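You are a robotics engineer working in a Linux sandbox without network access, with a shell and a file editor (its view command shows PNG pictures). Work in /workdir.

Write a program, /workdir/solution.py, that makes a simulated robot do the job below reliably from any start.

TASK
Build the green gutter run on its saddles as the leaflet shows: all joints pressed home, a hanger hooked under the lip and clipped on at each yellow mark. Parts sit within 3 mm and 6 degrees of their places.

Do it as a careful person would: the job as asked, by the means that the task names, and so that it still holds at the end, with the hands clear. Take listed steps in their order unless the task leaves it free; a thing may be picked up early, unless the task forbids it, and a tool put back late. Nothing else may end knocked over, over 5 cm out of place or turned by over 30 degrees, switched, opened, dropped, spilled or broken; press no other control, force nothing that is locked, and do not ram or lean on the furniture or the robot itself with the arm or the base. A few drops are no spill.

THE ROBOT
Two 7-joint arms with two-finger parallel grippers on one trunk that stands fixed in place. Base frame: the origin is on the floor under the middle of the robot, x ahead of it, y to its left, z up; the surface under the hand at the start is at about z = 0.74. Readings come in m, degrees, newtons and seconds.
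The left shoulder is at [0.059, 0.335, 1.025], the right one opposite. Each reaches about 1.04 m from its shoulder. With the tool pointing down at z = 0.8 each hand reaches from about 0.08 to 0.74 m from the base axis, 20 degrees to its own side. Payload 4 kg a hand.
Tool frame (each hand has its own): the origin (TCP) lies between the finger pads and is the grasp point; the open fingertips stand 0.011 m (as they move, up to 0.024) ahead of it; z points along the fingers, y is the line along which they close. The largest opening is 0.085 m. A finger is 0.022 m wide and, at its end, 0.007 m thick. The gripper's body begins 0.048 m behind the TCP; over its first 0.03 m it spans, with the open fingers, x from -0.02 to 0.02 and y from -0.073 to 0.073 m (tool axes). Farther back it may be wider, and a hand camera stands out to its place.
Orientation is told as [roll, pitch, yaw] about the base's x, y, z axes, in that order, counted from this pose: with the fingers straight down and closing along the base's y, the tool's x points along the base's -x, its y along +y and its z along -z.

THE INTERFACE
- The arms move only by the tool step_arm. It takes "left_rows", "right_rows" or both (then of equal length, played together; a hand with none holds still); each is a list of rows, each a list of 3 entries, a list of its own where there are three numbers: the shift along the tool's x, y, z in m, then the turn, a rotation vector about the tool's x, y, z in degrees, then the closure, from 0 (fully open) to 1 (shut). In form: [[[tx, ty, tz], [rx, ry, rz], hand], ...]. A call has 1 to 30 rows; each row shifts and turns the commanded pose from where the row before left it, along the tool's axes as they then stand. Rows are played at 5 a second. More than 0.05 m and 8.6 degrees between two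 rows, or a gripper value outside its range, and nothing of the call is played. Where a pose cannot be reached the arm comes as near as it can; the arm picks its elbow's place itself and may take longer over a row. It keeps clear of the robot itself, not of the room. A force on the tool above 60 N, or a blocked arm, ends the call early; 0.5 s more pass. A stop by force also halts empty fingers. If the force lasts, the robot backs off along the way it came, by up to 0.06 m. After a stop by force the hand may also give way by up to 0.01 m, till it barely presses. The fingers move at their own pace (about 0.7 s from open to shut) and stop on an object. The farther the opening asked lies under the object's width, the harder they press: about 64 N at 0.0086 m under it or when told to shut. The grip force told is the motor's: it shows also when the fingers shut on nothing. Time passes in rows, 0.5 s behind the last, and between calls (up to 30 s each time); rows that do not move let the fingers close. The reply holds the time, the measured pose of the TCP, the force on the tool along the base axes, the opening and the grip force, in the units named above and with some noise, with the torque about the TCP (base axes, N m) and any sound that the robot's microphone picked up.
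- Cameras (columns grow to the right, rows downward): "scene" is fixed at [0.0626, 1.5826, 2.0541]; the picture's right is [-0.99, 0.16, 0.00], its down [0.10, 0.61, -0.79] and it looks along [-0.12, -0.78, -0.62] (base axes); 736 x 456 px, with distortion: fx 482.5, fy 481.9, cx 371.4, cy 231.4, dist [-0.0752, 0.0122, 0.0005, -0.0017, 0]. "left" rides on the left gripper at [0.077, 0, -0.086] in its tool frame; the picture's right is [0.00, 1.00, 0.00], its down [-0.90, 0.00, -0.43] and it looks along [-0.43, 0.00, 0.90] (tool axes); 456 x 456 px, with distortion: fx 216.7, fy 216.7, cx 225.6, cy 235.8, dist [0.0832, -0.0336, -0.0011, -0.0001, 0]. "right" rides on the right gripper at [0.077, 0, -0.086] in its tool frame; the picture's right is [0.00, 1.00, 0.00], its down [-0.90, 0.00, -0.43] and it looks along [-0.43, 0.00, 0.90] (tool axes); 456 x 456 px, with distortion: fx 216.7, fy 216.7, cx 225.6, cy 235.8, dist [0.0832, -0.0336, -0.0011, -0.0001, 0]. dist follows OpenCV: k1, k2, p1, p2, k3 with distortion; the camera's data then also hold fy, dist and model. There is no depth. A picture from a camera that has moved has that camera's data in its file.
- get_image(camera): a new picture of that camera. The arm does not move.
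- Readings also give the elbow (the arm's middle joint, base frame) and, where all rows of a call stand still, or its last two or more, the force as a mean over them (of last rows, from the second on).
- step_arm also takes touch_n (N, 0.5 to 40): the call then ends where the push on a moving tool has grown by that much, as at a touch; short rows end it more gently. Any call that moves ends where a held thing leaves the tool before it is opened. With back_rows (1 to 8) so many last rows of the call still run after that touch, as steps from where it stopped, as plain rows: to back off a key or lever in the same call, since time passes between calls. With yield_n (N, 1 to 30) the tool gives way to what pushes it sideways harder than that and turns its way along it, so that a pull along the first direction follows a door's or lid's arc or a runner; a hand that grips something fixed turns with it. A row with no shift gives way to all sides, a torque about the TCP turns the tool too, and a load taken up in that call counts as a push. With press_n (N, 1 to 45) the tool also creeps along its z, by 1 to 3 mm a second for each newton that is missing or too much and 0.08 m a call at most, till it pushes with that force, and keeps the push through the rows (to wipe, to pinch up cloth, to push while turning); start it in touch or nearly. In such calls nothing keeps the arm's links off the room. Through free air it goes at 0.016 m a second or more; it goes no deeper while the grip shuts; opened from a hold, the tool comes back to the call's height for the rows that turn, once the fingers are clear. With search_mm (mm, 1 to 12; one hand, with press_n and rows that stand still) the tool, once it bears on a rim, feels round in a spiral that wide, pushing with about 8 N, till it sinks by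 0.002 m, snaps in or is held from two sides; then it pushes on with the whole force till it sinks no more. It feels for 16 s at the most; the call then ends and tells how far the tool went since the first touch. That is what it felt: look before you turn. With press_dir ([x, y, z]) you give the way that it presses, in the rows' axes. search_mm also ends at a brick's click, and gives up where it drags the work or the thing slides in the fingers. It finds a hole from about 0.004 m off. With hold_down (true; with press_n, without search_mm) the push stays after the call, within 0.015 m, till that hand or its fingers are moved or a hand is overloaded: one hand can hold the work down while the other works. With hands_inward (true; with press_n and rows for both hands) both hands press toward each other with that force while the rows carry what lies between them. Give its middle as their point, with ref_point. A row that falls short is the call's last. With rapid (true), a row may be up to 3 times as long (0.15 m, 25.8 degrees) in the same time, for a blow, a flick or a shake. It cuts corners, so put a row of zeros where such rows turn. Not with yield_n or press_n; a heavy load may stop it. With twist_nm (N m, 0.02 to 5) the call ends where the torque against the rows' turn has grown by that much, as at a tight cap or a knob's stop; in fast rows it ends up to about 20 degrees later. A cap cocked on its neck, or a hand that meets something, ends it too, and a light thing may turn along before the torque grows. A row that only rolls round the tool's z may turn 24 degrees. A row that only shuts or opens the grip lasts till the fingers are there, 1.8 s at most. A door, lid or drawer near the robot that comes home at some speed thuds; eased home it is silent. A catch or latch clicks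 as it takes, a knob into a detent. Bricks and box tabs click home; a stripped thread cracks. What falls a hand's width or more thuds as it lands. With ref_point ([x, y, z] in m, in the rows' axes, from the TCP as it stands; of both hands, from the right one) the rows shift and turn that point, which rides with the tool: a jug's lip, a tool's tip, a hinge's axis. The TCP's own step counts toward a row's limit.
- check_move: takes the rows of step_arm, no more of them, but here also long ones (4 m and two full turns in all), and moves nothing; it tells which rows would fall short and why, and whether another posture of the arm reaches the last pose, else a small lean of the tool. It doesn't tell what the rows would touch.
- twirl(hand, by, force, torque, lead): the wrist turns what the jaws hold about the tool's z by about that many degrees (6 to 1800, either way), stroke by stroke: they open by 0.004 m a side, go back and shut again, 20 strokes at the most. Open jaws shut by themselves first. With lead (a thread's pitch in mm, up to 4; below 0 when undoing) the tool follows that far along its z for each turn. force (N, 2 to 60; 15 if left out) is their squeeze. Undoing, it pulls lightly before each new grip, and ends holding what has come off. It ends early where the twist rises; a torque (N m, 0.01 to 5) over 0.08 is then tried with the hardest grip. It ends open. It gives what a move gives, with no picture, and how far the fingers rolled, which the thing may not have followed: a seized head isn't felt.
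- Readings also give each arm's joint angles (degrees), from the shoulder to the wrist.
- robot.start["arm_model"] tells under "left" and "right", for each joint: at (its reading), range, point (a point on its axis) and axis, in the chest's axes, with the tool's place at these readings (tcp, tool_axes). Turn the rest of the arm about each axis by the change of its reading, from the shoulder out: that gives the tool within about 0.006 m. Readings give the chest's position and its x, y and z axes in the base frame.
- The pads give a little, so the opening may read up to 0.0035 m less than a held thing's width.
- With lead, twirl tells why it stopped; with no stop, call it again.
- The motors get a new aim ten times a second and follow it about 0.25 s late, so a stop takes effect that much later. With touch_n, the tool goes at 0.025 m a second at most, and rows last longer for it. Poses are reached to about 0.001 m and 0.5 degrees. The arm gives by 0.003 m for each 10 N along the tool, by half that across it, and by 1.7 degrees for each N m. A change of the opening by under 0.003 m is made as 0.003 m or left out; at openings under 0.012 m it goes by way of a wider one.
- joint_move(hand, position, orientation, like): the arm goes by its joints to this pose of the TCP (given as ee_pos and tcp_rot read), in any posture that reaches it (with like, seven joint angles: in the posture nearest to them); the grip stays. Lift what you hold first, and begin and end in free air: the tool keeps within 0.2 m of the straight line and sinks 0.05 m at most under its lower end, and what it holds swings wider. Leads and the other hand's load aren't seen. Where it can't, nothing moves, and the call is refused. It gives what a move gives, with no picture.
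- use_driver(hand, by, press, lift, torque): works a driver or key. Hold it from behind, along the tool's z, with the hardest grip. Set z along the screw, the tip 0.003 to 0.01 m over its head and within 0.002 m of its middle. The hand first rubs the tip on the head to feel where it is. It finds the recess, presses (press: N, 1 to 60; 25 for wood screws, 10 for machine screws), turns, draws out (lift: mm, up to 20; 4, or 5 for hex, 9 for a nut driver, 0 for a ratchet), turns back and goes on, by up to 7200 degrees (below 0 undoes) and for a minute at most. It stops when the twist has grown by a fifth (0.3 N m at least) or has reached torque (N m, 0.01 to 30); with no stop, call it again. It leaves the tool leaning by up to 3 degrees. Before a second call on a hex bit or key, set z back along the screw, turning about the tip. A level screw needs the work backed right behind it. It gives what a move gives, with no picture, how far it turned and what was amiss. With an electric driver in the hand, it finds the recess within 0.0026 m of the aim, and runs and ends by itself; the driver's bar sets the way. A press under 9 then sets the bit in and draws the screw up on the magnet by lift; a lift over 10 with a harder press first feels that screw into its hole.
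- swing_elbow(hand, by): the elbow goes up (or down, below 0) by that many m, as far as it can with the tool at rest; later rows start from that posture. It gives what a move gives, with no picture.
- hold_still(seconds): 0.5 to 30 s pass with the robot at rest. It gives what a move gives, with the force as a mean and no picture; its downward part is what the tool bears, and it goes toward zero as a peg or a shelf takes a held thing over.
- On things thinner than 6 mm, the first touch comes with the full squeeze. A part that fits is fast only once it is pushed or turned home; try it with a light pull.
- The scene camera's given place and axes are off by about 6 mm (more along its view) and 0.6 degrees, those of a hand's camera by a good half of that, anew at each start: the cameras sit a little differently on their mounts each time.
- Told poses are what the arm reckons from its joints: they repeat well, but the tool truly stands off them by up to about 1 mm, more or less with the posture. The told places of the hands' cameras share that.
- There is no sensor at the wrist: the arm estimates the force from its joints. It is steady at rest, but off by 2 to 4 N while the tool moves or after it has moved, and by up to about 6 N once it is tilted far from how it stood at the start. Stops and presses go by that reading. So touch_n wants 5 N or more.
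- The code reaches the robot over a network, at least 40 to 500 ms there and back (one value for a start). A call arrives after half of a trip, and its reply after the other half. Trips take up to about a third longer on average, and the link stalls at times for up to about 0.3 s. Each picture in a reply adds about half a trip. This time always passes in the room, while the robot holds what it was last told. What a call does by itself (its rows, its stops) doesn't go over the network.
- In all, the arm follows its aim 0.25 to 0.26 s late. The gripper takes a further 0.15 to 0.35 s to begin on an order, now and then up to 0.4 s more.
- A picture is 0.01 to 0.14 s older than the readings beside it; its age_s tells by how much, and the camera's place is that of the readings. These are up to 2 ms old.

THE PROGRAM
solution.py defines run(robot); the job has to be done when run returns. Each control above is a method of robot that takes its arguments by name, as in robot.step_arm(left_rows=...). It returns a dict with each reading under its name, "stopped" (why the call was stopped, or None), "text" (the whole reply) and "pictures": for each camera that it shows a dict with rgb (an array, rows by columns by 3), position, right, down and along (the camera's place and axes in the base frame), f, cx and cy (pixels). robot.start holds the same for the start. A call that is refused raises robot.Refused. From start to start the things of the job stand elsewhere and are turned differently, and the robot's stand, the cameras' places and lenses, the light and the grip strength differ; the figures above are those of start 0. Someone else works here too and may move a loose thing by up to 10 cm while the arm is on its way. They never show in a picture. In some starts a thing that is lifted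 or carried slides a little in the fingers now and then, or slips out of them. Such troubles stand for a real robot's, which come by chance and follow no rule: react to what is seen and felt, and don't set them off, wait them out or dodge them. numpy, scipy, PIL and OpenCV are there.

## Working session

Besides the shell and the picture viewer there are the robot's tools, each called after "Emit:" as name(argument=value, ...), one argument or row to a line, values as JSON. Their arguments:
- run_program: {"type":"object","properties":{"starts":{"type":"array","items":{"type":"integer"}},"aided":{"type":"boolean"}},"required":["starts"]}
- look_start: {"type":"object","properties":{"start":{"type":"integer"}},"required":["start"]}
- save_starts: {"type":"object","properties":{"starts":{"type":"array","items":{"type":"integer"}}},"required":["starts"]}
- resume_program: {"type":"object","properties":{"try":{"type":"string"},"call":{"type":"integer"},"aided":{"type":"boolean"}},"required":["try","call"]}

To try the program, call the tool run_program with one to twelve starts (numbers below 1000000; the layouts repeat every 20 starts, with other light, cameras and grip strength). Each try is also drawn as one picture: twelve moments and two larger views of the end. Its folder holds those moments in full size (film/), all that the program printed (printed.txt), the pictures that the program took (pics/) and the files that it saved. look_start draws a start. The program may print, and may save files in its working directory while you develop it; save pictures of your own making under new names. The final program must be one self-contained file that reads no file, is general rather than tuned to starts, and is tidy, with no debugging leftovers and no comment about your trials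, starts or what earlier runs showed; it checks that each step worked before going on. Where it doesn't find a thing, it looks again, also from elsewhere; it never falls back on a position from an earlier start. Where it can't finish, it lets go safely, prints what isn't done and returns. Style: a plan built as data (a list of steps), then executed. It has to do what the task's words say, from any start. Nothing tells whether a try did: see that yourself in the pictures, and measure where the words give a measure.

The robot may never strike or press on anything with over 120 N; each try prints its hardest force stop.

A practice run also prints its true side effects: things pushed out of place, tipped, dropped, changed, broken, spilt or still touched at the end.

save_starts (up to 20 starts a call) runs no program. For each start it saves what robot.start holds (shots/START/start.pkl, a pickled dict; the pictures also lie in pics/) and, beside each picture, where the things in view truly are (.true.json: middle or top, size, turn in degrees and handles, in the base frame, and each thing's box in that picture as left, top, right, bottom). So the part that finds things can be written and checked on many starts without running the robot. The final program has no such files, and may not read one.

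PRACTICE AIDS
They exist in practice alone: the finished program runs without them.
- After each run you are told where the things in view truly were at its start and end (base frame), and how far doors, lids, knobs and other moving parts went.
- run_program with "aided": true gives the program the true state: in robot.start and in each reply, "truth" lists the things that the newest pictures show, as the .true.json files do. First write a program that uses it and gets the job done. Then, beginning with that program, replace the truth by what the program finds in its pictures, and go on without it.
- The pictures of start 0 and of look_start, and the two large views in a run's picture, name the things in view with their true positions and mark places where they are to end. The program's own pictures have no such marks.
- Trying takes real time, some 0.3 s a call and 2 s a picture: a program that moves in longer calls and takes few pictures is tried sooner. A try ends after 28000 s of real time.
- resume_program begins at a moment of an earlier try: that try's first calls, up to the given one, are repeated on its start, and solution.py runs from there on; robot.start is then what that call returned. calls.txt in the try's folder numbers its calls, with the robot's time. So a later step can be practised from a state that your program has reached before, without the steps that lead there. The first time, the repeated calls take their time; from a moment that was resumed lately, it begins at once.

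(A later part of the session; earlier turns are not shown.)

```bash
cd /workdir && cp -r src dev/src_100 && cat dev/sum.sh dev/lg.sh; dev/sum.sh 100 | cut -c1-220 | head -80
```

```text
#!/bin/bash
# sum.sh RUN : the steps, troubles and searches of a run
for d in /workdir/runs/$1*; do echo "## $(basename $d)"; awk '/^#/{n=$1} /^(FORCED|!!!|--- (seek|relay|recover|put_down|free_up)|===)|^ +best/{print n, $0}' $d/log.txt | sed -E 's/\[ +/[/g; s/ +/ /g; s/ real [0-9]+//; s/n[0-9]+ \[[^]]*\]//' | grep -v "best.* cap" | cut -c1-${2:-130}; done
#!/bin/bash
# lg.sh RUN_start from to : compact log by call number
f=$(ls -d /workdir/runs/$1*|head -1)/log.txt
awk -v a=$2 -v b=$3 '/^#/{n=substr($1,2)+0} n>=a&&n<=b' $f | grep -v " look " | sed -E 's/\[ +/[/g; s/ +/ /g; s/ \]/]/g; s/long gutter/run/' | cut -c1-${4:-200}
## 100_start415
 === find the board and the parts (state 0)
#5 best 0.49  long gutter [571.4 203.3 832.7] [-0.5 -0.2 -0.2] err[0.4 3.3 -0.3] y-90.0 t0
#23 best 0.49  joiner [-163. -256.1 10.4] [0.2 -0.1 -0.2] err[-56. 37.9 -0.6] y0.0 t90
#23 best 0.85  short gutter [-162.5 -429.8 8. ] [-0.2 0.1 0. ] err[0.5 0.2 -1. ] y0.0 t90
#23 best 0.79  hanger [-162. -85. -16.6] [-0.1 -0. -0.1] err[1. -0. -1.6] y-90.0 t1
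#23 best 0.73  hanger [-184.1 -157.1 -16.6] [0. -0.1 33. ] err[0.9 -0.1 -1.6] y-57.0 t1
#23 best 0.73  hanger [-162. -10.2 -16.6] [-0. -0.1 -0.1] err[1. -0.2 -1.6] y-90.0 t1
#23 best 0.78  outlet [-199.9 102.8 -20.3] [0.1 -0. 176.9] err[0.1 -0.2 -0.3] y36.0 t0
#23 best 0.70  strainer [-246.4 211.3 1. ] [0.1 -0. 2.2] err[-0.4 0.3 -0. ] y-16.0 t0
#29 === press the joiner onto the long gutter (state 29)
#33 --- seek ['joiner']
#41 best 0.77  joiner [-106.7 -294. 10.3] [-0.1 -0.2 -0.4] err[0.3 -0. -0.7] y0.0 t90
#75 === press the short gutter into the joiner (state 75)
#116 === find the yellow marks (state 116)
#118 === hook and clip on hanger 1 (state 118)
#153 === hook and clip on hanger 2 (state 153)
#190 === hook and clip on hanger 3 (state 190)
#228 === press the outlet into its hole (state 228)
#269 === set the strainer into the outlet (state 269)
#297 === press on the left cap (state 297)
#328 === press on the right cap (state 328)
#358 === set the run in its place on the saddles (state 358)
## 100_start423
 === find the board and the parts (state 0)
#5 best 0.53  long gutter [620.8 49.8 832.7] [-0.2 -0.3 0.4] err[0.8 -0.2 -0.3] y-90.0 t0
#23 best 0.33  joiner [-162.4 -255.3 9.9] [-0. 0. 0.2] err[0.6 0.7 -1.1] y0.0 t90
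#23 best 0.82  short gutter [-161.5 -429.2 7.5] [0.1 0.3 0.1] err[1.5 0.8 -1.5] y0.0 t90
#23 best 0.71  hanger [-161.6 -10.2 -17. ] [0. 0.1 -0.1] err[1.4 -0.2 -2. ] y-90.0 t1
#23 best 0.68  hanger [-161.8 -85.3 -17. ] [-0. -0.1 -0. ] err[1.2 -0.3 -2. ] y-90.0 t1
#23 best 0.68  hanger [-162. -160.1 -17. ] [-0. -0. -0.1] err[1. -0.1 -2. ] y-90.0 t1
#23 best 0.83  outlet [-113.6 78. -20.7] [0. -0. 169.4] err[0.4 -0. -0.7] y105.0 t0
#23 best 0.58  strainer [-21. 350. 0.6] [0. -0. 32.] err[1. 1. -0.4] y30.0 t0
#29 === press the joiner onto the long gutter (state 29)
#29 --- seek ['joiner']
#37 best 0.01  joiner [-9. 325.7 9.9] [0. 0.1 -92. ] err[154. 581.7 -1.1] y0.0 t90
#37 best 0.05  joiner [45.6 306.4 -11.3] [91.1 7.7 -178. ] moved[54.6 -19.3 -21.2] err[208.6 562.4 -22.3] y0.0 t90
#45 best 0.02  joiner [-128.4 -90.8 9.9] [-0. -0. 79.7] err[34.6 165.2 -1.1] y0.0 t90
#45 best 0.07  joiner [-156.7 -112.7 4.7] [-84.9 -27.6 -89. ] moved[-28.3 -21.8 -5.2] err[6.3 143.3 -6.3] y0.0 t90
#54 best 0.39  joiner [-162.3 -255.5 9.9] [-0. -0. 0.] err[0.7 0.5 -1.1] y0.0 t90
#54 best 0.27  joiner [-161.1 -255.5 8.4] [0.1 -68. 179.9] moved[1.2 -0. -1.5] err[1.9 0.5 -2.6] y0.0 t90
#88 === press the short gutter into the joiner (state 88)
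#128 === find the yellow marks (state 128)
#130 === hook and clip on hanger 1 (state 130)
#168 === hook and clip on hanger 2 (state 168)
#209 === hook and clip on hanger 3 (state 209)
#248 === press the outlet into its hole (state 248)
#288 === set the strainer into the outlet (state 288)
#313 === press on the left cap (state 313)
#343 === press on the right cap (state 343)
#381 === set the run in its place on the saddles (state 381)
## 100_start424
 === find the board and the parts (state 0)
#5 best 0.52  long gutter [620.9 101.9 832.8] [0.1 -0.1 0.3] err[0.9 1.9 -0.2] y-90.0 t0
#23 best 0.28  joiner [-119.7 -276.4 10.3] [-0.3 -0. 1.7] err[0.3 -0.4 -0.7] y1.0 t90
#23 best 0.80  short gutter [-161.3 -430.9 7.9] [0.1 0.4 -0. ] err[1.7 -0.9 -1.1] y0.0 t90
#23 best 0.71  hanger [-162. -160.8 -16.6] [-0. -0.1 0. ] err[1. -0.8 -1.6] y-90.0 t1
#23 best 0.70  hanger [-162.1 -85.7 -16.6] [-0.1 -0. -0. ] err[0.9 -0.7 -1.6] y-90.0 t1
#23 best 0.70  hanger [-162.1 -10.7 -16.6] [0. -0. 0.] err[0.9 -0.7 -1.6] y-90.0 t1
#23 best 0.79  outlet [-138.8 72.2 -20.3] [-0. -0.1 -95.2] err[0.2 -0.8 -0.3] y11.0 t0
#23 best 0.65  strainer [9. 337.3 0.9] [-0. 0. -101.] err[1. -0.7 -0.1] y115.0 t0
#29 === press the joiner onto the long gutter (state 29)
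#29 --- seek ['joiner']
#37 best 0.02  joiner [10.2 113.7 10.3] [0. -0. 168.7] err[130.2 389.7 -0.7] y1.0 t90
#37 best 0.01  joiner [32. 134.2 -6.9] [89.8 4.3 -146.6] moved[21.8 20.5 -17.2] err[152. 410.2 -17.9] y1.0 t90
#45 best 0.02  joiner [-90.5 -85. 10.3] [-0. -0. 86.9] err[29.5 191. -0.7] y1.0 t90
#45 best 0.06  joiner [-101.8 -87.9 45.8] [-85.3 32.8 87.6] moved[-11.3 -3. 35.5] err[18.2 188.1 34.8] y1.0 t90
#54 best 0.59  joiner [-119.5 -277.4 10.3] [0.3 0.1 1.3] err[0.5 -1.4 -0.7] y1.0 t90
#88 === press the short gutter into the joiner (state 88)
#129 === find the yellow marks (state 129)
#131 === hook and clip on hanger 1 (state 131)
#167 === hook and clip on hanger 2 (state 167)
#207 === hook and clip on hanger 3 (state 207)
#244 === press the outlet into its hole (state 244)
#281 === set the strainer into the outlet (state 281)
#306 === press on the left cap (state 306)
#337 === press on the right cap (state 337)
#367 === set the run in its place on the saddles (state 367)
## 100_start432
 === find the board and the parts (state 0)
```

```bash
cd /workdir && cat src/a_base.py src/f_robot.py src/g_parts.py
```

```text
"""Builds the green gutter run on its saddles.

Lengths are in mm, angles in degrees and forces in N. A pose is a 4 x 4 matrix. The gutter's
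parts share one frame: x across the run toward the back wall, y along it, z up from its floor.
"""
from contextlib import suppress
from dataclasses import dataclass
from functools import cache
from typing import Callable

import cv2
import numpy as np
from scipy.linalg import eigh
from scipy.ndimage import label
from scipy.optimize import least_squares, minimize
from scipy.spatial import cKDTree
from scipy.spatial.transform import Rotation as Rot


class Trouble(Exception):
    """Something did not go as planned."""


# ---------------------------------------------------------------- geometry

def vec(*values):
    return np.array(values, float)


def unit(v):
    return v / np.maximum(np.linalg.norm(v, axis=-1, keepdims=True), 1e-9)


def pose(place=(0, 0, 0), rotation=np.eye(3)):
    T = np.eye(4)
    T[:3, :3], T[:3, 3] = rotation, place
    return T


def at(x=0.0, y=0.0, z=0.0):
    return pose((x, y, z))


def turn(axis, degrees):
    return pose(rotation=Rot.from_euler(axis, degrees, degrees=True).as_matrix())


def screw(six):
    """The pose of a shift and a rotation vector (radians)."""
    return pose(six[:3], Rot.from_rotvec(six[3:]).as_matrix())


def unscrew(T):
    return np.r_[T[:3, 3], Rot.from_matrix(T[:3, :3]).as_rotvec()]


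def inv(T):
    return np.linalg.inv(T)


def apply(T, points):
    return np.asarray(points, float) @ T[:3, :3].T + T[:3, 3]


def apart(A, B):
    """Distance and angle between two poses."""
    six = unscrew(inv(A) @ B)
    return np.linalg.norm(six[:3]), np.degrees(np.linalg.norm(six[3:]))


def down(yaw):
    """The tool with its fingers down. Its camera is on the +x side at 180, on the +y side at 270."""
    return turn("z", yaw) @ turn("y", 180)


def stance(T):
    """A tool pose as place, lean and yaw: straight lines in these keep the wrist away from its stop."""
    lean = unit(np.cross((0, 0, -1), T[:3, 2])) * np.arccos(np.clip(-T[2, 2], -1, 1))
    side = Rot.from_rotvec(-lean).apply(T[:3, 1])
    return np.r_[T[:3, 3], np.degrees(lean[:2]), np.degrees(np.arctan2(-side[0], side[1])) % 360]


def lean_of(T):
    return np.degrees(np.arccos(np.clip(-T[2, 2], -1, 1)))


def from_stance(s):
    return screw(np.r_[s[:3], np.radians(s[3:5]), 0]) @ down(s[5])


# ---------------------------------------------------------------- the robot

OPEN = 85.0
EYE = vec(77, 0, -86)  # a hand's camera in its tool frame


class Relief:
    """The height of the tallest thing at each place."""

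    def __init__(self, things, margin=0):
        points = np.concatenate([apply(thing.T, thing.shape.cloud) for thing in things])
        self.low = points[:, :2].min(axis=0) - 40
        cells = ((points[:, :2] - self.low) / 2).astype(int)
        heights = np.full(cells.max(axis=0) + 20, points[:, 2].min(), np.float32)
        np.maximum.at(heights, tuple(cells.T), points[:, 2])
        self.heights = cv2.dilate(heights, np.ones((3 + margin // 2 * 2,) * 2))

    def room(self, points):
        """How far these points could sink before one of them touches."""
        cells = ((points[:, :2] - self.low) / 2).astype(int).clip(0, np.array(self.heights.shape) - 1)
        return np.min(points[:, 2] - self.heights[tuple(cells.T)])


class Room:
    """How near points come to a set of things."""

    def __init__(self, things):
        self.tree = cKDTree(np.concatenate([apply(thing.T, thing.shape.cloud) for thing in things]))

    def distances(self, points, most):
        return self.tree.query(points, distance_upper_bound=most)[0].clip(None, most)

    def touches(self, points, margin):
        """Whether any of the points is within the margin of something."""
        return self.distances(points, margin).min() < margin


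class Arm:
    """One arm: what it reads, what it was last told and what it holds."""

    def __init__(self, rig, side):
        self.rig, self.side, self.camera = rig, side, Camera()
        self.sign = 1 if side == "left" else -1
        self.aim, self.closure, self.zero = self.T, 0.0, np.zeros(3)
        self.trail = []  # the poses it has passed since it was last in free air
        self.load = self.grip = self.likeness = None  # the part in the hand, how it was gripped, and how it looked
        self.held = None  # that part's pose in the tool frame

    @property
    def other(self):
        return self.rig.right if self is self.rig.left else self.rig.left

    def read(self, name):
        return np.array(self.rig.now[f"{self.side}_{name}"], float)

    @property
    def T(self):
        return at(*1000 * self.read("ee_pos")) @ turn("xyz", self.read("tcp_rot")) @ down(0)

    @property
    def width(self):
        return float(1000 * self.read("gripper_width"))

    @property
    def hand(self):
        return Thing("hand", hand_shape(round(self.width)), self.T)

    @property
    def bulk(self):
        """Points all over the hand and what it holds, in the tool frame."""
        points = hand_shape(round(self.width)).cloud
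        return np.r_[points, apply(self.held, self.load.shape.cloud)] if self.load else points

    @property
    def force(self):
        return self.read("wrist_force") - self.zero

    @property
    def twisted(self):
        """Whether the arm has drifted far from its working posture."""
        return abs(self.read("joint angles")[2]) > 100 or self.read("joint angles")[5] < 10

    def note_free(self):
        """Notes that the hand is in free air, where it stands at what it was told."""
        self.aim, self.trail = self.T, []

    def lose(self):
        part, self.load = self.load, None
        part.lose()
        self.jaws(self.grip.opening)  # they may have caught it again
        return Trouble(f"the {part.name} has slipped out of the hand")

    def tare(self):
        if np.linalg.norm(self.read("wrist_force")) > 14:
            raise Trouble(f"the {self.side} hand bears on something")
        self.zero = self.read("wrist_force")

    def stretch(self, T):
        """The distance from the shoulder to the wrist with the tool at this pose."""
        return np.linalg.norm(apply(T, (0, 0, -309.5)) - (59, self.sign * 335, 1025))

    def reaches(self, T):
        return 265 < self.stretch(T) < 708 and 55 < stance(T)[5] < 305

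    def can_pass(self, *way):
        """Asks the robot whether the arm could go through these poses."""
        corners = [stance(T) for T in (self.aim, *way)]
        poses = [from_stance(s) for a, b in zip(corners, corners[1:]) for s in np.linspace(a, b, 6)[1:]]
        rows = [self.row(A, B) for A, B in zip([self.aim, *poses], poses)]
        try:
            return "every row is in reach" in self.rig.robot.check_move(**{f"{self.side}_rows": rows})["text"]
        except self.rig.robot.Refused:
            return False

    def track(self, way, speed, spin, pause):
        """One pose for each row of a way through these poses."""
        last, poses = stance(self.aim), []
        for goal in map(stance, way):
            step = goal - last
            swing = np.linalg.norm(step[3:5]) + abs(step[5])
            rows = int(np.ceil(5 * max(np.linalg.norm(step[:3]) / speed, swing / spin, 0.1)))
            poses += [from_stance(last + step * min(k / rows, 1)) for k in range(1, rows + pause + 1)]
            last = goal
        return poses

    def row(self, A, B):
        six = unscrew(inv(A) @ B)
        return [(six[:3] / 1000).tolist(), np.degrees(six[3:]).tolist(), self.closure]

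    def row_to(self, T):
        last, self.aim = self.aim, T
        return self.row(last, T)

    def go(self, *way, **how):
        return self.rig.go({self: way}, **how)

    def settle(self, T, **how):
        """Goes to a pose in free air and makes up for what the arm falls short by."""
        self.go(T, **how)
        self.aim = self.T
        if apart(self.T, T)[0] > 0.6:
            self.go(T, speed=30)

    def creep(self, T, **how):
        """Goes on to a pose and makes up for how far the hand has strayed along y."""
        self.aim = at(y=np.clip(self.T[1, 3] - self.aim[1, 3], -1, 1)) @ self.aim
        return self.go(T, **how)

    def feel_for_gap(self):
        """Presses down lightly and feels round till what the hand holds sinks in."""
        rows = {f"{self.side}_rows": [self.row(self.T, self.T)] * 30}
        self.rig.call("step_arm", **rows, press_n=8, press_dir=(-self.T[2, :3]).tolist(), search_mm=6)
        self.aim = self.T

    def retrace(self):
        """Goes back into free air the way it came."""
        gaps = [sum(apart(self.T, T)) for T in self.trail]
        way = [self.T]
        for T in reversed(self.trail[:int(np.argmin(gaps)) or 1] if gaps else []):
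            if sum(apart(way[-1], T)) > 2.5:
                way.append(T)
        self.go(*way, speed=50, spin=15, may_stop=True)
        self.note_free()

    def jaws(self, width):
        closure = float(np.clip(1 - width / OPEN, 0, 1))
        if closure != self.closure:
            self.closure = closure
            self.go(self.aim, pause=0)


class Rig:
    """Both arms, their cameras and the microphone."""

    def __init__(self, robot):
        self.robot, self.now = robot, robot.start
        self.snaps = self.pops = 0  # how often a joint has been heard to go home, and to come apart
        self.arms = self.left, self.right = Arm(self, "left"), Arm(self, "right")
        self.first_views = [View(robot.start["pictures"][arm.side], arm.camera, [arm.hand]) for arm in self.arms]

    def call(self, control, **arguments):
        self.now = getattr(self.robot, control)(**arguments)
        heard = "".join(line for line in self.now["text"].splitlines() if line.startswith("heard:"))
        self.snaps, self.pops = self.snaps + heard.count("snap"), self.pops + heard.count("pop")
        for arm in self.arms:
            if arm.load:
                arm.load.T = arm.T @ arm.held
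        return self.now["stopped"]

    def go(self, ways, speed=200.0, spin=40.0, pause=1, may_stop=False, **how):
        """Takes one arm or both along their ways; returns why that was stopped, if it may be."""
        tracks = {arm: arm.track(way, speed, spin, pause) for arm, way in ways.items()}
        length, pops = max(map(len, tracks.values())), self.pops
        for arm, way in ways.items():
            arm.trail += [arm.T, *way[:-1]]
        for first in range(0, length, 30):
            batch = range(first, min(first + 30, length))
            rows = {f"{arm.side}_rows": [arm.row_to(track[min(k, len(track) - 1)]) for k in batch]
                    for arm, track in tracks.items()}
            stopped = self.call("step_arm", **rows, **how)
            if self.pops > pops:
                raise Trouble("a joint has come apart")
            if stopped:
                for arm in tracks:
                    arm.aim = arm.T
                for arm in tracks:
                    if arm.load and "left the tool" in stopped and f"{arm.side} hand" in stopped:
                        raise arm.lose()
                if may_stop:
                    return stopped
                if "left the tool" not in stopped:
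                    raise Trouble(f"a move was stopped: {stopped}")
                return self.go({arm: way[-1:] for arm, way in ways.items()}, speed, spin, pause, **how)
        return None

    def look(self, arm):
        picture = self.robot.get_image(camera=arm.side)["pictures"][arm.side]
        return View(picture, arm.camera, [a.hand for a in self.arms])


# ---------------------------------------------------------------- the parts and their grips

SEEN = 0.3  # the share of a thing's edges that must agree with a picture
FOUND = 0.36  # the same, where nothing else tells that it is there
GLIMPSED = 0.18  # the same, where the camera's place is known only roughly or little of the thing is in view


@dataclass(eq=False)
class Grip:
    tool: np.ndarray  # the tool's pose in the part's frame
    opening: float  # on the way in
    shut: float = 0.0  # what is asked of the jaws to hold it
    width: float = 2.0  # what they then read

    @cache
    def weakness(self, shape):
        """A cost that grows as the pads cover less of a part, and as the part's weight pulls farther from them."""
        x, y, z = apply(inv(self.tool), shape.cloud).T
        tip = fingertip(self.width)
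        covered = (np.abs(x) < 11) & (z < tip) & (z > tip - 38) & (np.abs(np.abs(y) - self.width / 2) < 3)
        lever = np.linalg.norm(apply(inv(self.tool), shape.middle)[[0, 2]])
        return 400 / max(covered.sum(), 1) + lever / 4


def leaning(lean, yaw=180):
    """Fingers down, with the wrist leaned toward the front of the gutter."""
    return turn("y", -lean) @ down(yaw)


def wall_grips(ys):
    return [Grip(at(62.5, y, 70) @ turn("x", lean) @ down(270), 18) for lean in (0, 15, -15, 30, -30) for y in ys]


def cap_grips(cap):
    """Holds on the plate of a cap that is on the run, in the long gutter's frame."""
    inward = np.sign(cap.shape.middle[1])
    return [Grip(cap.seat @ at(15, inward, z) @ leaning(lean), 20) for z in (78, 84) for lean in (0, 10, 20)]


def pinches(*spots):
    """Grips from all round each spot, given as its place, the axis along which the fingers close, and its width."""
    across = {"x": turn("z", 90), "y": np.eye(4), "z": turn("x", 90)}
    return [Grip(at(*place) @ across[axis] @ turn("y", angle) @ turn("z", side) @ at(z=-ahead),
                 min(width + 15, OPEN), width - 4 if width > 30 else 0, width)
            for ahead in (2, 10, 17, 23, 28) for place, axis, width in spots
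            for angle in range(0, 360, 15) for side in (0, 180)]


@dataclass(eq=False)
class Part(Thing):
    name: str
    shape: Shape
    seat: np.ndarray  # its place in the long gutter's frame
    grips: list  # those with which it is put on the run, the best first
    pinches: list  # those with which it can be turned over or moved aside
    rests: list  # how it may be laid down, the best first, each with the tilt from which it falls into that
    slot: np.ndarray = None  # a cap's place in the board's frame: it stands only there
    T: np.ndarray = None  # unknown until it is found
    last_seen: np.ndarray = None  # its pose before it was lost

    def lose(self):
        self.last_seen, self.T = self.T, None

    def twins(self, step):
        """The poses that are the same as the one it has: a round part's spins, in these steps."""
        return [self.T @ turn("z", spin) for spin in range(0, 360, step if self.shape.is_round else 360)]


def kit():
    """The parts that are to be put on the long gutter."""
    upright, on_back, on_ends = np.eye(4), turn("z", 90) @ turn("y", 90), (turn("x", 90), turn("x", -90))
    joiner = Part("joiner", joiner_shape(), at(y=-161), [Grip(at(-65.3, -13.5, 94.5) @ down(270), 18)],
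                  pinches(((66, 0, 70), "x", 2), *(((66, y, 45), "x", 2) for y in (-14, 14, -20, 20)),
                          *(((22, y, -3), "z", 2) for y in (-14, 14)),
                          ((60, 0, 45), "y", 59), ((22, 0, 3), "y", 59), ((-40, 0, 40), "y", 59)),
                  [(upright, 25), (on_back, 25), *((end, 15) for end in on_ends)])
    short = Part("short gutter", gutter_shape(SHORT), at(y=-257), wall_grips((0, -30, 30)),
                 pinches(*(((62.5, y, 70), "x", 2) for y in (0, -60, 60)),
                         *(((62.5, y, 45), "x", 2) for y in (-78, 78)), *(((22, y, 0), "z", 2) for y in (-78, 78))),
                 [(upright, 30), (on_back, 30), *((end, 5) for end in on_ends)])
    hangers = [Part("hanger", hanger_shape(), None,
                    [Grip(at(x, 0, 29) @ leaning(lean), opening, width=22)
                     for opening in (40, 32) for x in (5, 12, -2) for lean in (15, 10, 20, 25, 30, 5)],
                    pinches(((15, 0, 18), "y", 22), ((-35, 0, 10), "y", 22), ((50, 0, 15), "y", 22),
                            *(((60, y, 20), "x", 5) for y in (-5, 5)), *(((-60, y, 15), "x", 5) for y in (-5, 5)),
                            *(((-25, y, 2), "z", 2) for y in (-4, 4))),
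                    [(upright, 20), *((side, 30) for side in on_ends)]) for _ in range(3)]
    outlet = Part("outlet", outlet_shape(), at(*HOLE, -27.5),
                  [Grip(at(z=41) @ leaning(lean), 72, 50, 57) for lean in (10, 0, 20)],
                  pinches(((0, 0, 30), "y", 57), ((0, 0, 12), "y", 46), ((0, 12, 16.5), "z", 33)),
                  [(upright, 30), (on_back, 30)])
    strainer = Part("strainer", strainer_shape(), at(*HOLE, -15.5),
                    [Grip(at(z=z) @ leaning(lean), 72, 53, 55) for z in (48, 60) for lean in (10, 0, 20)],
                    pinches(((0, 0, 40), "y", 55), ((0, 0, 38), "z", 75)), [(upright, 10), (on_back, 50)])
    caps = [Part(name, cap_shape(-out), at(y=seat), [Grip(at(17, -out, 68) @ leaning(0), 20)],
                 pinches(*(((66, -9 * out, z), "x", 2) for z in (45, 70)),
                         ((15, -out, 70), "y", 2), ((-66, -7 * out, 75), "z", 26)),
                 [(upright, 0), (turn("x", -90 * out), 75)], at(2, slot, -31.8))
            for name, out, seat, slot in (("left cap", 1, 162.2, 274), ("right cap", -1, -354, -473))]
    return [joiner, short, *hangers, outlet, strainer, *caps]


def spun_like(T, other):
    """A round part's pose, spun about its axis to face the same way as the other pose."""
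    x = inv(T)[:3, :3] @ other[:3, 0]
    return T @ turn("z", np.degrees(np.arctan2(x[1], x[0])))
```

```bash
cd /workdir && cat src/h_bench.py
```

```text
# ---------------------------------------------------------------- looking and moving

# Places looked at first, for each hand: a spot on the board, the tool's lean about x and y, and its yaw.
SURVEY = [(((-90, 220), (0, 0, 90)), ((-90, -200), (0, 0, 90))),
          (((-110, 220), (0, -12, 180)), ((-110, -200), (0, 15, 180))),
          (((-70, 300), (0, 0, 270)), ((-90, -200), (25, 0, 270))),
          (((-110, 40), (20, 0, 270)), ((-90, -400), (0, 0, 270))),
          (((-110, 40), (0, 12, 180)), ((-110, -400), (0, -12, 180))),
          (((-110, 40), (-25, 0, 90)), ((-90, -400), (-25, 0, 90)))]


class Bench:
    """What is known of the things on the board, and the ways to look at them and to move among them."""

    def __init__(self, robot):
        self.rig = Rig(robot)
        self.left, self.right = self.rig.arms
        self.board, self.long = Thing("board", board_shape()), Thing("long gutter", gutter_shape(LONG, HOLE))
        self.parts, self.run = kit(), [self.long]  # run: all that is joined together
        self.home = None  # the long gutter's place in the board's frame
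        self.marks = []  # where along the run the hangers go
        self.posted = []  # hands that stand at the run to back it
        self.misses = []  # tool poses at which a grip has failed

    @property
    def things(self):
        return [thing for thing in (self.board, self.long, *self.parts) if thing.T is not None]

    @property
    def level(self):
        return self.board.T[2, 3] + BOARD_TOP

    @property
    def off_saddles(self):
        x, _, z = (inv(self.board.T @ self.home) @ self.long.T)[:3, 3]
        return abs(z) > 1 or abs(x) > 6

    def without(self, *things):
        return [thing for thing in self.things if thing not in things]

    def named(self, name):
        return next(part for part in self.parts if part.name == name)

    # ---- moving

    def way(self, arm, goal, sag=0):
        """Up, across and down to a tool pose, no higher than the things under the way call for."""
        margin = 6 if arm.load else 16
        relief, points = Relief(self.without(arm.load), margin), arm.bulk
        a, b, ways = stance(arm.aim), stance(goal), []
        for corners in ([], [np.r_[a[0], b[1:]]], [np.r_[b[0], a[1:]]]):
            stances, height = [a, *corners, b], max(a[2], b[2])
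            for p, q in zip(stances, stances[1:]):
                for s in np.linspace(p, q, int(np.linalg.norm((q - p) * (1, 1, 0, 2, 2, 2)) / 6) + 2):
                    height = max(height, s[2] + margin + sag - relief.room(apply(from_stance(s), points)))
            ways.append((height + 8 * len(corners), [from_stance(np.r_[s[:2], height, s[3:]]) for s in stances]))
        poses = [arm.aim, *min(ways, key=lambda entry: entry[0])[1], goal]
        return [T for last, T in zip(poses, poses[1:]) if max(apart(last, T)) > 0.5] or [goal]

    def travel(self, arm, goal, sag=0):
        """Takes a hand to a tool pose in free air, after the other hand has made room.

        sag is how much lower than believed its load may hang."""
        other = arm.other
        if not other.load and other not in self.posted and arm.sign * (goal[1, 3] - other.T[1, 3]) < 300:
            self.park(other)
        for afresh in (arm.twisted and not arm.load, True):
            if afresh:
                arm.go(at(z=max(0, self.level + 310 - arm.T[2, 3])) @ arm.aim)
                self.unwind(arm)
            try:
                arm.go(*self.way(arm, goal, sag), speed=150 if arm.load else 220)
            finally:
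                arm.note_free()
            if apart(arm.T, goal)[0] < 8 and apart(arm.T, goal)[1] < 4:
                return
            if afresh or "out of reach" not in self.rig.now["text"]:
                break
        raise Trouble(f"the {arm.side} hand does not reach its place")

    def unwind(self, arm):
        """Brings an arm to the posture in which its wrist can turn the tool freely both ways."""
        for x, y, z, lean in ((0.55, 0.22, 1.1, 15), (0.45, 0.3, 1.08, 0), (0.5, 0.35, 1.15, 0), (0.55, 0.4, 1.05, 10)):
            try:
                self.rig.call("joint_move", hand=arm.side, position=[x, arm.sign * y, z], orientation=[0, -lean, 180],
                              like=[0, 15, 0, 85, 0, 80, 0])
            except self.rig.robot.Refused:
                continue
            arm.note_free()
            return
        raise Trouble(f"the {arm.side} arm finds no way to its working posture")

    def park(self, arm):
        y, z = self.board.T[1:3, 3]
        arm.go(*self.way(arm, at(430, y - 100 + arm.sign * 450, z + 250) @ down(180)), speed=220)
        arm.note_free()

    def raise_hands(self):
        self.posted = []
        self.rig.go({arm: [at(z=max(0, self.level + 175 - arm.T[2, 3])) @ arm.aim] for arm in self.rig.arms}, speed=150)
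        for arm in self.rig.arms:
            arm.note_free()

    def withdraw(self, arm, by=70):
        arm.aim = arm.T
        arm.go(arm.aim @ at(z=-by), speed=100)
        arm.note_free()

    # ---- looking

    def viewpoint(self, arm, spot, lean_and_yaw, distance=265):
        """A tool pose, as near as can be to this lean, from which the camera has a spot amid its clear field."""
        relief = Relief(self.things, 20)
        changes = [(x, y, far) for x in range(-30, 31, 10) for y in range(-30, 31, 10) for far in range(0, 150, 15)]
        for x, y, far in sorted(changes, key=lambda change: np.hypot(*change[:2]) + change[2] / 5):
            back = -EYE - (distance + far) * vec(-0.15, 0, 0.99)
            T = from_stance(np.r_[spot, vec(x, y, 0) + lean_and_yaw]) @ at(*back)
            if arm.reaches(T) and relief.room(apply(T, hand_shape(85).cloud)) > 15:
                return T
        raise Trouble(f"the {arm.side} hand cannot look there")

    def find_board(self):
        views = list(self.rig.first_views)
        for arm in self.rig.arms:
            self.unwind(arm)
        for shift in (0, 170, -170):
            self.rig.go({arm: [at(500, arm.sign * 220 + shift, 1120) @ leaning(28)] for arm in self.rig.arms})
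            views += [self.rig.look(arm) for arm in self.rig.arms]
            search = Search(views, [], vec(250, -550, 780), vec(900, 650, 890), 5)
            if search.find([self.long, self.board], 788) > GLIMPSED:
                return
        raise Trouble("the long gutter is not in sight")

    def survey(self):
        self.find_board()
        views = {arm: [] for arm in self.rig.arms}
        for stations in SURVEY:
            self.rig.go({arm: [self.viewpoint(arm, apply(self.board.T, (*spot, BOARD_TOP)), attitude, 280)]
                         for arm, (spot, attitude) in zip(views, stations)}, pause=2)
            for arm in views:
                views[arm].append(self.rig.look(arm))
        for arm in views:
            arm.note_free()
        self.take_stock(views)
        self.inspect()  # the run's place is noted from where it is checked later, so that the views' errors cancel
        self.home = inv(self.board.T) @ self.long.T

    def take_stock(self, views):
        """Calibrates the cameras and finds everything, from each hand's views."""
        xs, ys = np.meshgrid(*(np.arange(low + 6, high - 6) for low, high in (BOARD_X, BOARD_Y)), indexing="ij")
        grid = apply(self.board.T, np.stack([xs, ys, np.full_like(xs, BOARD_TOP)], -1))
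        for arm in views:
            arm.camera.wood = np.median([view.wood_tone() for view in views[arm]], axis=0)
        level = np.mean([calibrate(arm.camera, views[arm], grid, self.level) for arm in views])
        views = sum(views.values(), [])
        heading = np.degrees(np.arctan2(self.board.T[1, 0], self.board.T[0, 0]))
        self.board.T = self.long.T = at(*self.board.T[:2, 3], level - BOARD_TOP) @ turn("z", heading)
        fit([self.long, self.board], views, [], vec(8, 8, 0.01, 0.001, 0.001, 2), reaches=(12, 9, 5, 3, 2))
        fit([self.board], views, self.things, vec(2, 2, 0.01, 0.001, 0.001, 0.5))
        if self.track_run(views) < SEEN:
            raise Trouble("the long gutter is not where it seemed to be")
        self.home = inv(self.board.T) @ self.long.T
        for cap in (part for part in self.parts if part.slot is not None):
            cap.T = self.board.T @ cap.slot
            if fit([cap], views, self.things, vec(4, 2, 1, 3, 1, 2)) < SEEN:
                cap.T = None
        search = self.search(views, self.things)
        for part in self.parts:
            if part.T is None:
                if search.find([part], self.level) > FOUND:
                    search.strike_out(part)
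                else:
                    part.T = None
        self.marks = yellow_marks(self.long, views, self.without(self.long))

    def search(self, views, known, middle=None):
        if middle is None:
            points = apply(self.board.T, self.board.shape.cloud)
            return Search(views, known, points.min(axis=0) - (30, 30, 0), points.max(axis=0) + (30, 30, 60))
        return Search(views, known, np.r_[middle[:2] - 190, self.level - 15], np.r_[middle[:2] + 190, self.level + 160])

    def place_run(self, T):
        self.long.T = T
        for part in self.run[1:]:
            part.T = T @ part.seat

    def track_run(self, views, slack=vec(1.5, 2.5, 0.01, 0.001, 0.001, 0.3), **how):
        """Corrects where the run lies, by its green parts."""
        before, green = self.long.T, [thing for thing in self.run if GREEN in thing.shape.stuff]
        agree = fit(green, views, self.things, slack, before @ at(20, -80, 0), **how)
        self.place_run(self.long.T if agree > SEEN else before)
        return agree

    def inspect(self):
        """Looks along the run, and finds it and the board anew: the run may have slid, rolled or been knocked aside."""
        views = []
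        for ys, attitude in (((150, -200), (0, -25, 180)), ((60, -340), (0, 0, 180))):
            goals = {arm: self.viewpoint(arm, apply(self.board.T, (0, y, 0)), attitude, 290)
                     for arm, y in zip(self.rig.arms, ys)}
            for arm in goals:
                if arm.sign * (arm.T[1, 3] - goals[arm.other][1, 3]) < 180:  # it stands in the other hand's way
                    self.travel(arm, goals[arm])
            self.rig.go({arm: self.way(arm, goal) for arm, goal in goals.items()})
            for arm in goals:
                arm.note_free()
                views.append(self.rig.look(arm))
        fit([self.board], views, self.things, vec(4, 6, 0.01, 0.001, 0.001, 1), reaches=(9, 5, 3, 2))
        home, tried = self.board.T @ self.home, []
        y = (inv(home) @ self.long.T)[1, 3]
        flat, free = vec(4, 6, 0.01, 0.001, 0.001, 1), vec(5, 6, 3, 1, 5, 1.5)
        for start, slack in (*((at(y=y + by), flat) for by in (0, -15, -30, -45, 15)),
                             (at(6, y, 3) @ turn("y", -6), free), (at(-6, y, 3) @ turn("y", 6), free)):
            self.place_run(home @ start)
            agree = self.track_run(views, slack)
            if slack is flat or apart(home, self.long.T)[1] > 3:
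                tried.append((agree, self.long.T))
            if agree > 0.5 and slack is flat:
                break
        if max(agree for agree, _ in tried) < SEEN:
            for guess in self.search(views, self.without(*self.run)).guesses(self.long.shape):
                self.place_run(guess)
                tried.append((self.track_run(views, vec(9, 12, 9, 5, 9, 5), reaches=(15, 12, 9, 5, 3, 2)), self.long.T))
        agree, T = max(tried, key=lambda entry: entry[0])
        self.place_run(T)
        if agree < SEEN:
            raise Trouble("the run is not seen on its saddles")
        return views

    def check_run(self):
        self.inspect()
        if self.off_saddles:
            raise Trouble("the run has been pushed off its saddles")

    def sight(self, arm):
        """Looks at what a hand holds, which may have slid in the fingers, and at the run."""
        view, part, before = self.rig.look(arm), arm.load, arm.load.T
        if arm.likeness.follow(view, part, arm.T) < 0.45:
            part.T = before
            if not part.shape.is_round:  # a round part centres itself in its hole
                raise Trouble(f"the {part.name} is not seen in the hand")
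        arm.held = inv(arm.T) @ part.T
        self.track_run([view])

    def sight_across(self, arm):
        """Lets the other hand look at a held cap, which the hand's own camera sees only edge on."""
        cap, other = arm.load, arm.other
        other.jaws(OPEN)
        self.travel(other, self.viewpoint(other, cap.middle, (38 * arm.sign, 0, 180), 290))
        views, before, middle = [self.rig.look(other)], cap.T, at(*cap.shape.middle)
        self.track_run(views)
        starts = [[at(z=-slide) @ before] for slide in (0, 8, 16, 24, 32)]
        if best_fit([cap], starts, views, self.things, vec(3, 0.2, 4, 2, 4, 0.2), 0.6, reaches=(9, 5, 3, 2)) < SEEN:
            cap.T = before
            raise Trouble(f"the {cap.name} is not seen in the hand")
        slide = unscrew(inv(before @ middle) @ cap.T @ middle) * (1, 0, 1, 0, 1, 0)  # the pads keep it in its plane
        cap.T = before @ middle @ screw(slide) @ inv(middle)
        arm.held = inv(arm.T) @ cap.T

    def sight_swing(self, arm):
        """Looks how far a cap that is pinched by its flared rim has swung about the fingertips."""
        cap, pivot = arm.load, at(*apply(arm.T, (0, 0, fingertip(0) - 4)))
        starts = [[pivot @ turn("z", swing) @ inv(pivot) @ cap.T] for swing in (0, 10, -10)]
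        if best_fit([cap], starts, [self.rig.look(arm)], self.things, vec(1, 2, 2, 6, 3, 6), frame=pivot,
                    reaches=(12, 9, 5, 3, 2)) > GLIMPSED:
            arm.held = inv(arm.T) @ cap.T

    def seek(self, part):
        """Looks for a part around where it was, then all over the board."""
        places = [] if part.last_seen is None else [apply(part.last_seen, part.shape.middle)]
        places += [apply(self.board.T, (-70, y, 0)) for y in (250, 30, -200, -420)]
        for place in places:
            arm = self.left if place[1] > 0 else self.right
            arm.jaws(OPEN)
            views = []
            for attitude in ((-10, 0, 270), (0, -25, 180), (0, 10, 180), (10, 0, 90)):
                self.travel(arm, self.viewpoint(arm, np.r_[place[:2], self.level], attitude, 300))
                views.append(self.rig.look(arm))
            self.track_run(views)
            search = self.search(views, self.things, place)
            tried = [(search.find([part], self.level) + 0.05, part.T)]
            if tried[0][0] < 0.5 or part.shape.is_cage:
                lying = [T for rest, _ in part.rests[1:] for T in search.guesses(part.shape, self.level, rest, 2)]
                tried.append((search.find([part], hunches=[part.last_seen, *lying]), part.T))
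            agree, part.T = max(tried, key=lambda entry: entry[0])
            alike = [other for other in self.without(part) if other.name == part.name]
            if agree > FOUND and all(np.linalg.norm(part.middle - other.middle) > 12 for other in alike):
                # A cage's rings alone seem to fit however it lies.
                if not part.shape.is_cage or fit_wires(part, views, self.without(part)):
                    if part.shape.is_round:  # one of its grips is then level, should it lie on its side
                        part.T = spun_like(part.T, turn("y", -90))
                    return
            part.T = None
        raise Trouble(f"the {part.name} is not in sight")
```

```bash
cd /workdir && cat src/i_hands.py
```

```text
# ---------------------------------------------------------------- taking, carrying and laying down

STEEPEST = 60  # the most that a hand leans to turn a part over


class Handling(Bench):

    @property
    def loose(self):
        return [part for part in self.parts if part not in self.run]

    def fits(self, room, T, grip, closed=None):
        """Whether the hand has room to come in along its fingers to a tool pose, and to shut there."""
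        for width, back in (closed or grip.width, 0), *((grip.opening, back) for back in (0, 15, 30, 50, 75, 110, 160)):
            points = apply(T @ at(z=-back), hand_shape(round(width)).cloud)
            if points[:, 2].min() < self.level - 10 or room.touches(points, 2.5 if closed else 3):
                return False
        return apply(inv(self.board.T), points)[:, 0].max() < 200

    def shun(self, T):
        """A cost that keeps a grip that has failed from being tried again at once."""
        return 40 * sum(far < 10 and angle < 20 for far, angle in (apart(T, miss) for miss in self.misses))

    def choose(self, parts, arms, places):
        """A part, hand and grip with room to take the part and reach to bring it to these places on the run."""
        options = []
        for part in parts:
            for rank, grip in enumerate(part.grips):
                for twin in part.twins(15):
                    T = twin @ grip.tool
                    poses = [T, T @ at(z=-50), *(self.long.T @ place @ grip.tool for place in places)]
                    cost = rank + sum(apart(T, poses[-1])) / 30 + self.shun(T)
                    options += [(cost + max(map(arm.stretch, poses)) / 30, part, twin, arm, grip)
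                                for arm in arms if lean_of(T) < 50 and all(map(arm.reaches, poses))]
        rooms = {part: Room(self.without(part)) for part in parts}
        for _, part, twin, arm, grip in sorted(options, key=lambda option: option[0]):
            if self.fits(rooms[part], twin @ grip.tool, grip):
                part.T = twin
                return part, arm, grip
        return None

    def above(self, T):
        """The tool pose, back along the fingers, at which the open hand is over everything."""
        relief, points = Relief(self.things, 8), hand_shape(85).cloud
        poses = [T @ at(z=-back) for back in range(45, 250, 15)]
        return next((B for B in poses if relief.room(apply(B, points)) > 12), poses[-1])

    def look_again(self, part, arm, grip):
        """Brings the hand over a part for a last look. Returns False if the part is no longer where it was."""
        arm.jaws(OPEN)
        before, views = part.T, []
        normal = part.T[:3, 1] * -np.sign(part.shape.middle[1])
        attitudes = [None, (0, -25, 180)]
        if part.slot is not None and abs(normal[2]) < 0.5:  # from above, a standing cap is seen only edge on
            attitudes = [(lean * normal[1], -lean * normal[0], 180) for lean in (-30, 30)]
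        for attitude in attitudes:
            over = self.viewpoint(arm, part.middle, attitude, 190) if attitude else self.above(part.T @ grip.tool)
            self.travel(arm, over)
            views.append(self.rig.look(arm))
            if fit([part], views, self.things, vec(4, 4, 0.1, 0.3, 0.3, 4), reaches=(9, 5, 3, 2)) > SEEN:
                if part.shape.is_round:
                    part.T = spun_like(part.T, before)
                return part.shape.gap(before, part.T) < 5
            part.T = before
        self.misses.append(part.T @ grip.tool)
        part.lose()
        return False

    def pick(self, part, arm, grip):
        """Grips a part. Returns False if it is no longer where it was."""
        if not self.look_again(part, arm, grip):
            return False
        T = part.T @ grip.tool
        if apart(arm.T, T)[1] > 8 or np.hypot(*(inv(T) @ arm.T)[:2, 3]) > 15:
            self.travel(arm, self.above(T))
        arm.jaws(grip.opening)
        arm.settle(T @ at(z=-42), speed=80)
        self.grasp(part, arm, grip, T, blocked=arm.go(T, touch_n=14, may_stop=True))
        self.lift_off(arm)
        return True

    def grasp(self, part, arm, grip, T, blocked=None):
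        """Shuts the fingers on a part, with the tool at this pose, and checks by their opening that they have it."""
        if not blocked:
            arm.jaws(grip.shut)
        if blocked or abs(arm.width - grip.width) > (3.5 if grip.width > 2 else 1.7) or arm.width < 0.8:
            arm.jaws(grip.opening)
            self.misses.append(T)
            part.lose()
            raise Trouble(f"the fingers missed the {part.name}")
        off = unscrew(inv(arm.T) @ T) * (1, 0, 1, 0, 1, 0)  # the pads centre the part and turn it square to them
        arm.load, arm.grip, arm.held, arm.likeness = part, grip, screw(off) @ inv(grip.tool), None
        part.T, arm.trail = arm.T @ arm.held, []

    def draw_in(self, arm):
        """Slides a part that has just been gripped at the board's edge inward, so that it cannot topple off there."""
        part, relief = arm.load, Relief(self.without(arm.load), 4)
        middle = apply(inv(self.board.T), part.middle)[:2]
        inward = self.board.T[:3, :2] @ (middle.clip(*np.transpose([BOARD_X, BOARD_Y]) + [[32], [-32]]) - middle)
        for shift in (share * inward for share in (1, 0.8, 0.6, 0.4)):
            if np.linalg.norm(shift) > 3 and relief.room(apply(at(*shift) @ arm.T, arm.bulk)) > -3:
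                arm.go(at(*shift) @ arm.aim, touch_n=7, may_stop=True)
                return

    def draw_out(self, arm):
        """Slides a part that has just been gripped out from under whatever overhangs it."""
        others = self.without(arm.load) if arm.load.slot is None else self.without(arm.load, self.board)
        room, points = Room(others), apply(arm.T, arm.bulk[::2])

        def scrape(shift):
            aside = np.linspace((0, 0, 7), (*shift, 7), int(np.linalg.norm(shift) / 3) + 2)
            path = np.r_[aside, np.linspace((*shift, 7), (*shift, 140), 45)]
            return np.sum((4 - room.distances(points + path[:, None], 4).min(axis=0)) ** 2) + np.linalg.norm(shift) / 2

        if scrape((0, 0)) > 4:
            x, y = self.long.T[:2, :2].T
            shifts = [far * (np.cos(a) * x + np.sin(a) * y) for far in (0, 8, 20, 36, 45, 80)
                      for a in np.arange(8 if far else 1) * np.pi / 4]
            arm.go(at(z=7) @ arm.aim, at(*min(shifts, key=scrape), 7) @ arm.aim, speed=40)

    def lift_off(self, arm):
        """Notes how a part just gripped looks in the hand: before it can slide, unless it is hidden there."""

        def in_view(lift):
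            eye = apply(arm.T, EYE)
            rays = apply(arm.load.T, arm.load.shape.cloud[::5]) - eye
            return np.mean(cast(eye + (0, 0, lift), rays, self.without(arm.load))[1] < 0.95) < 0.15

        wanted = arm.load.slot is None  # a cap is looked at by the other hand
        if wanted and in_view(0):
            arm.likeness = Likeness(self.rig.look(arm), arm.load)
        self.draw_in(arm)
        self.draw_out(arm)
        if wanted and arm.likeness is None:
            arm.go(at(z=next(filter(in_view, range(0, 120, 10)), 120) + 10) @ arm.aim, speed=100)
            arm.likeness = Likeness(self.rig.look(arm), arm.load)
        arm.trail = []

    def take(self, parts, arms, places):
        """Takes one of these parts so that it can be brought to these places; returns the hand that has it."""
        for _ in range(10):
            for part in parts:
                if part.T is None:
                    self.seek(part)
            choice = self.choose(parts, arms, places)
            if choice is None:
                self.free_up(parts[0])
            elif self.pick(*choice):
                return choice[1]
        raise Trouble(f"the {parts[0].name} cannot be taken")

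    def tool_for(self, arm, place):
        """The tool pose that has the held part at this place in the long gutter's frame."""
        return self.long.T @ place @ inv(arm.held)

    def bring(self, arm, place):
        """Carries the held part to a place by the run, and sets it there by sight."""
        self.travel(arm, self.tool_for(arm, place))
        self.aim_at(arm, place)

    def aim_at(self, arm, place):
        for _ in range(3):
            self.sight(arm)
            off = arm.load.shape.gap(arm.load.T, self.long.T @ place)
            arm.aim = arm.T
            arm.settle(self.tool_for(arm, place), speed=30, spin=10)
            if off < 3:
                break
        arm.tare()

    def let_go(self, arm, opening=None):
        arm.load = None
        arm.jaws(opening or arm.grip.opening)

    def hold(self, arm, grips):
        """Takes hold of the run with the first of these grips that the hand can reach."""
        room = Room(self.things)
        grip = next((grip for grip in grips if arm.reaches(at(z=60) @ self.long.T @ grip.tool)
                     and self.fits(room, self.long.T @ grip.tool, grip, 14)), None)
        if grip is None:
            raise Trouble(f"the {arm.side} hand finds no hold on the run")
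        arm.jaws(grip.opening)
        self.travel(arm, self.above(self.long.T @ grip.tool))
        arm.settle(self.long.T @ grip.tool @ at(z=-48), speed=80)
        if arm.go(self.long.T @ grip.tool, touch_n=14, may_stop=True):
            raise Trouble("the fingers met something at the run")
        arm.jaws(0)
        arm.tare()
        self.posted.append(arm)

    def release_run(self):
        for arm in self.posted:
            arm.jaws(18)
        for arm in self.posted:
            self.withdraw(arm)
            arm.jaws(OPEN)
        self.posted = []

    # ---- laying down and turning over

    def free_spots(self, part):
        """The roomiest places on the board's front strip."""
        points = np.concatenate([apply(inv(self.board.T) @ thing.T, thing.shape.cloud) for thing in self.without(part)])
        spots = np.array([(x, y) for x in (-165, -150, -180) for y in range(-480, 290, 15)], float)
        room = cKDTree(points[points[:, 2] > BOARD_TOP + 3, :2]).query(spots)[0].clip(None, 90)
        far = np.abs(spots - (-165, apply(inv(self.board.T), part.middle)[1])) @ (0.7, 0.04)
        chosen = []
        for spot in spots[np.argsort(far - room)]:
            if len(chosen) < 7 and all(np.linalg.norm(spot - other) > 40 for other in chosen):
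                chosen.append(spot)
        return chosen

    def restings(self, part, tool):
        """The ways to hold a part so that it falls into one of its rests when let go, as cost and orientation.

        tool is the tool's pose in the part's frame. The orientation is None for a cap's slot."""
        for rank, (rest, basin) in enumerate(part.rests):
            lean, axis = lean_of(rest @ tool), unit(np.cross((0, 0, -1), (rest @ tool)[:3, 2]))
            for tilt in {max(lean - most, 0) for most in (45, STEEPEST)}:
                for heading in (0, 30, -30, 60, -60, 90, -90, 135, -135, 180) if tilt <= basin else ():
                    cost = 150 * rank + 1.5 * tilt + (lean - tilt) / 2 + abs(heading) / 5
                    if part.slot is None or rank:
                        yield cost, turn("z", heading) @ screw(np.r_[0, 0, 0, -np.radians(tilt) * axis]) @ rest
                    elif heading == 0:
                        yield cost, None

    def landing(self, part, arm, grip, orientation, spots, room):
        """The tool pose with which a hand can lay a part down in this orientation, if there is one."""
        if orientation is None:
            places = [self.board.T @ at(x) @ part.slot for x in (0, -45, 30)]
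        else:
            middle, low = apply(orientation, part.shape.middle), apply(orientation, part.shape.cloud)[:, 2].min()
            places = [self.board.T @ at(*(spot - middle[:2]), BOARD_TOP - low) @ orientation for spot in spots]
        for place in places:
            T, points = place @ grip.tool, apply(place, part.shape.cloud[::3])
            if (arm.reaches(T) and arm.reaches(T @ at(z=-70)) and arm.reaches(at(z=60) @ T)
                    and (orientation is None or not room.touches(points + (0, 0, 13), 12))
                    and self.fits(room, T, grip)):
                return T
        return None

    def set_down(self, arm, T):
        """Lowers the held part till the board bears it, feeling for the gap of a slot, and lets go."""
        part, place = arm.load, T @ arm.held
        standing = part.slot is not None and place[2, 2] > 0.9
        self.travel(arm, at(z=55) @ T, sag=35)
        if standing and arm.grip not in part.grips:
            self.sight_swing(arm)
            T = place @ inv(arm.held)
            arm.settle(at(z=30) @ T, speed=60)
        arm.go(at(z=-2) @ T, touch_n=7, may_stop=True)
        if standing and arm.T[2, 3] > T[2, 3] + 9:
            arm.feel_for_gap()
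        arm.go(arm.T, speed=20)
        self.let_go(arm)
        part.lose()
        self.withdraw(arm, 90)

    def put_down(self, arm):
        """Lays down what a hand holds, as well as its grip allows."""
        part, spots, room = arm.load, self.free_spots(arm.load), Room(self.without(arm.load))
        grip = Grip(inv(arm.held), arm.grip.opening, arm.grip.shut, arm.grip.width)
        as_held = inv(self.board.T) @ pose(rotation=part.T[:3, :3])
        for _, orientation in [*sorted(self.restings(part, grip.tool), key=lambda entry: entry[0]), (0, as_held)]:
            T = self.landing(part, arm, grip, orientation, spots, room)
            if T is not None:
                return self.set_down(arm, T)
        return self.set_down(arm, at(z=-Relief(self.without(part)).room(apply(arm.T, arm.bulk))) @ arm.T)

    def relay(self, part):
        """Takes a part any way it can be taken and lays it down in a better way. Returns False if there is none."""
        room, whole_room, spots = Room(self.without(part)), Room(self.things), self.free_spots(part)
        options = [(cost + lean_of(T) / 2 + grip.weakness(part.shape) + self.shun(T), twin, grip, orientation)
                   for twin in part.twins(45) for grip in part.pinches for T in [twin @ grip.tool]
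                   if lean_of(T) <= STEEPEST and grip.weakness(part.shape) < 90
                   for cost, orientation in self.restings(part, grip.tool)]
        free = {}
        for _, twin, grip, orientation in sorted(options, key=lambda option: option[0]):
            T, key = twin @ grip.tool, (id(twin), grip)
            for arm in sorted(self.rig.arms, key=lambda arm: -arm.sign * T[1, 3]):
                if not (arm.reaches(T) and arm.reaches(T @ at(z=-70))):
                    continue
                if key not in free:
                    free[key] = self.fits(room, T, grip) and self.fits(whole_room, T, grip, grip.width + 8)
                landing = self.landing(part, arm, grip, orientation, spots, room) if free[key] else None
                if landing is not None and arm.can_pass(at(z=120) @ T, T, at(z=60) @ T, at(z=60) @ landing, landing):
                    part.T = twin
                    if self.pick(part, arm, grip):
                        self.set_down(arm, landing @ inv(grip.tool) @ inv(arm.held))
                    return True
        return False

    def nudge(self, part):
        """Moves a part that lies in the gutter to the middle between two hangers. Returns False if it lies elsewhere.

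        The fingertips push it from behind, or where a hanger leaves no room for that, draw it along from above."""
        x, y, z = apply(inv(self.long.T), part.middle)
        if len(self.marks) < 3 or abs(x) > 60 or z < 0:
            return False
        gap = int(y > self.marks[1])
        arm = self.left if gap else self.right
        goal, room = np.mean(self.marks[gap:gap + 2]), np.diff(self.marks)[gap] / 2 - 32
        side, on_top = np.sign(y - goal), abs(y - goal) + 38 > room
        start = vec(np.clip(x, -5, 22), goal + side * min(abs(y - goal) + 55, room), 0)
        T = self.long.T @ at(*start) @ at(z=24 + fingertip(20)) @ down(270)
        self.hold(arm.other, wall_grips((-310, -225) if gap else (70, 0)))
        arm.jaws(20)
        self.travel(arm, self.above(T))
        arm.settle(at(z=45) @ T, speed=80)
        on_top &= bool(arm.go(T, touch_n=6, may_stop=True))
        way = self.long.T[:3, :3] @ (vec(HOLE[0], goal + side * (-5 if on_top else 38), 0) - start)
        arm.go(at(*way) @ arm.aim, speed=20, may_stop=True, **({"press_n": 8} if on_top else {"touch_n": 14}))
        self.withdraw(arm, 90)
        self.release_run()
        part.lose()
        return True

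    def free_up(self, part):
        """Lays a part so that it can be taken, or else moves a neighbour out of the way."""
        room = Room([part])
        near = [other for other in self.loose if other is part or other.T is not None and other.slot is None
                and room.touches(apply(other.T, other.shape.cloud), 70)]
        for other in sorted(near, key=lambda other: np.linalg.norm(other.middle - part.middle)):
            if self.relay(other) or self.nudge(other):
                self.check_run()
                if other.T is None:
                    self.seek(other)
                return
        raise Trouble(f"there is no way to take the {part.name}")
```

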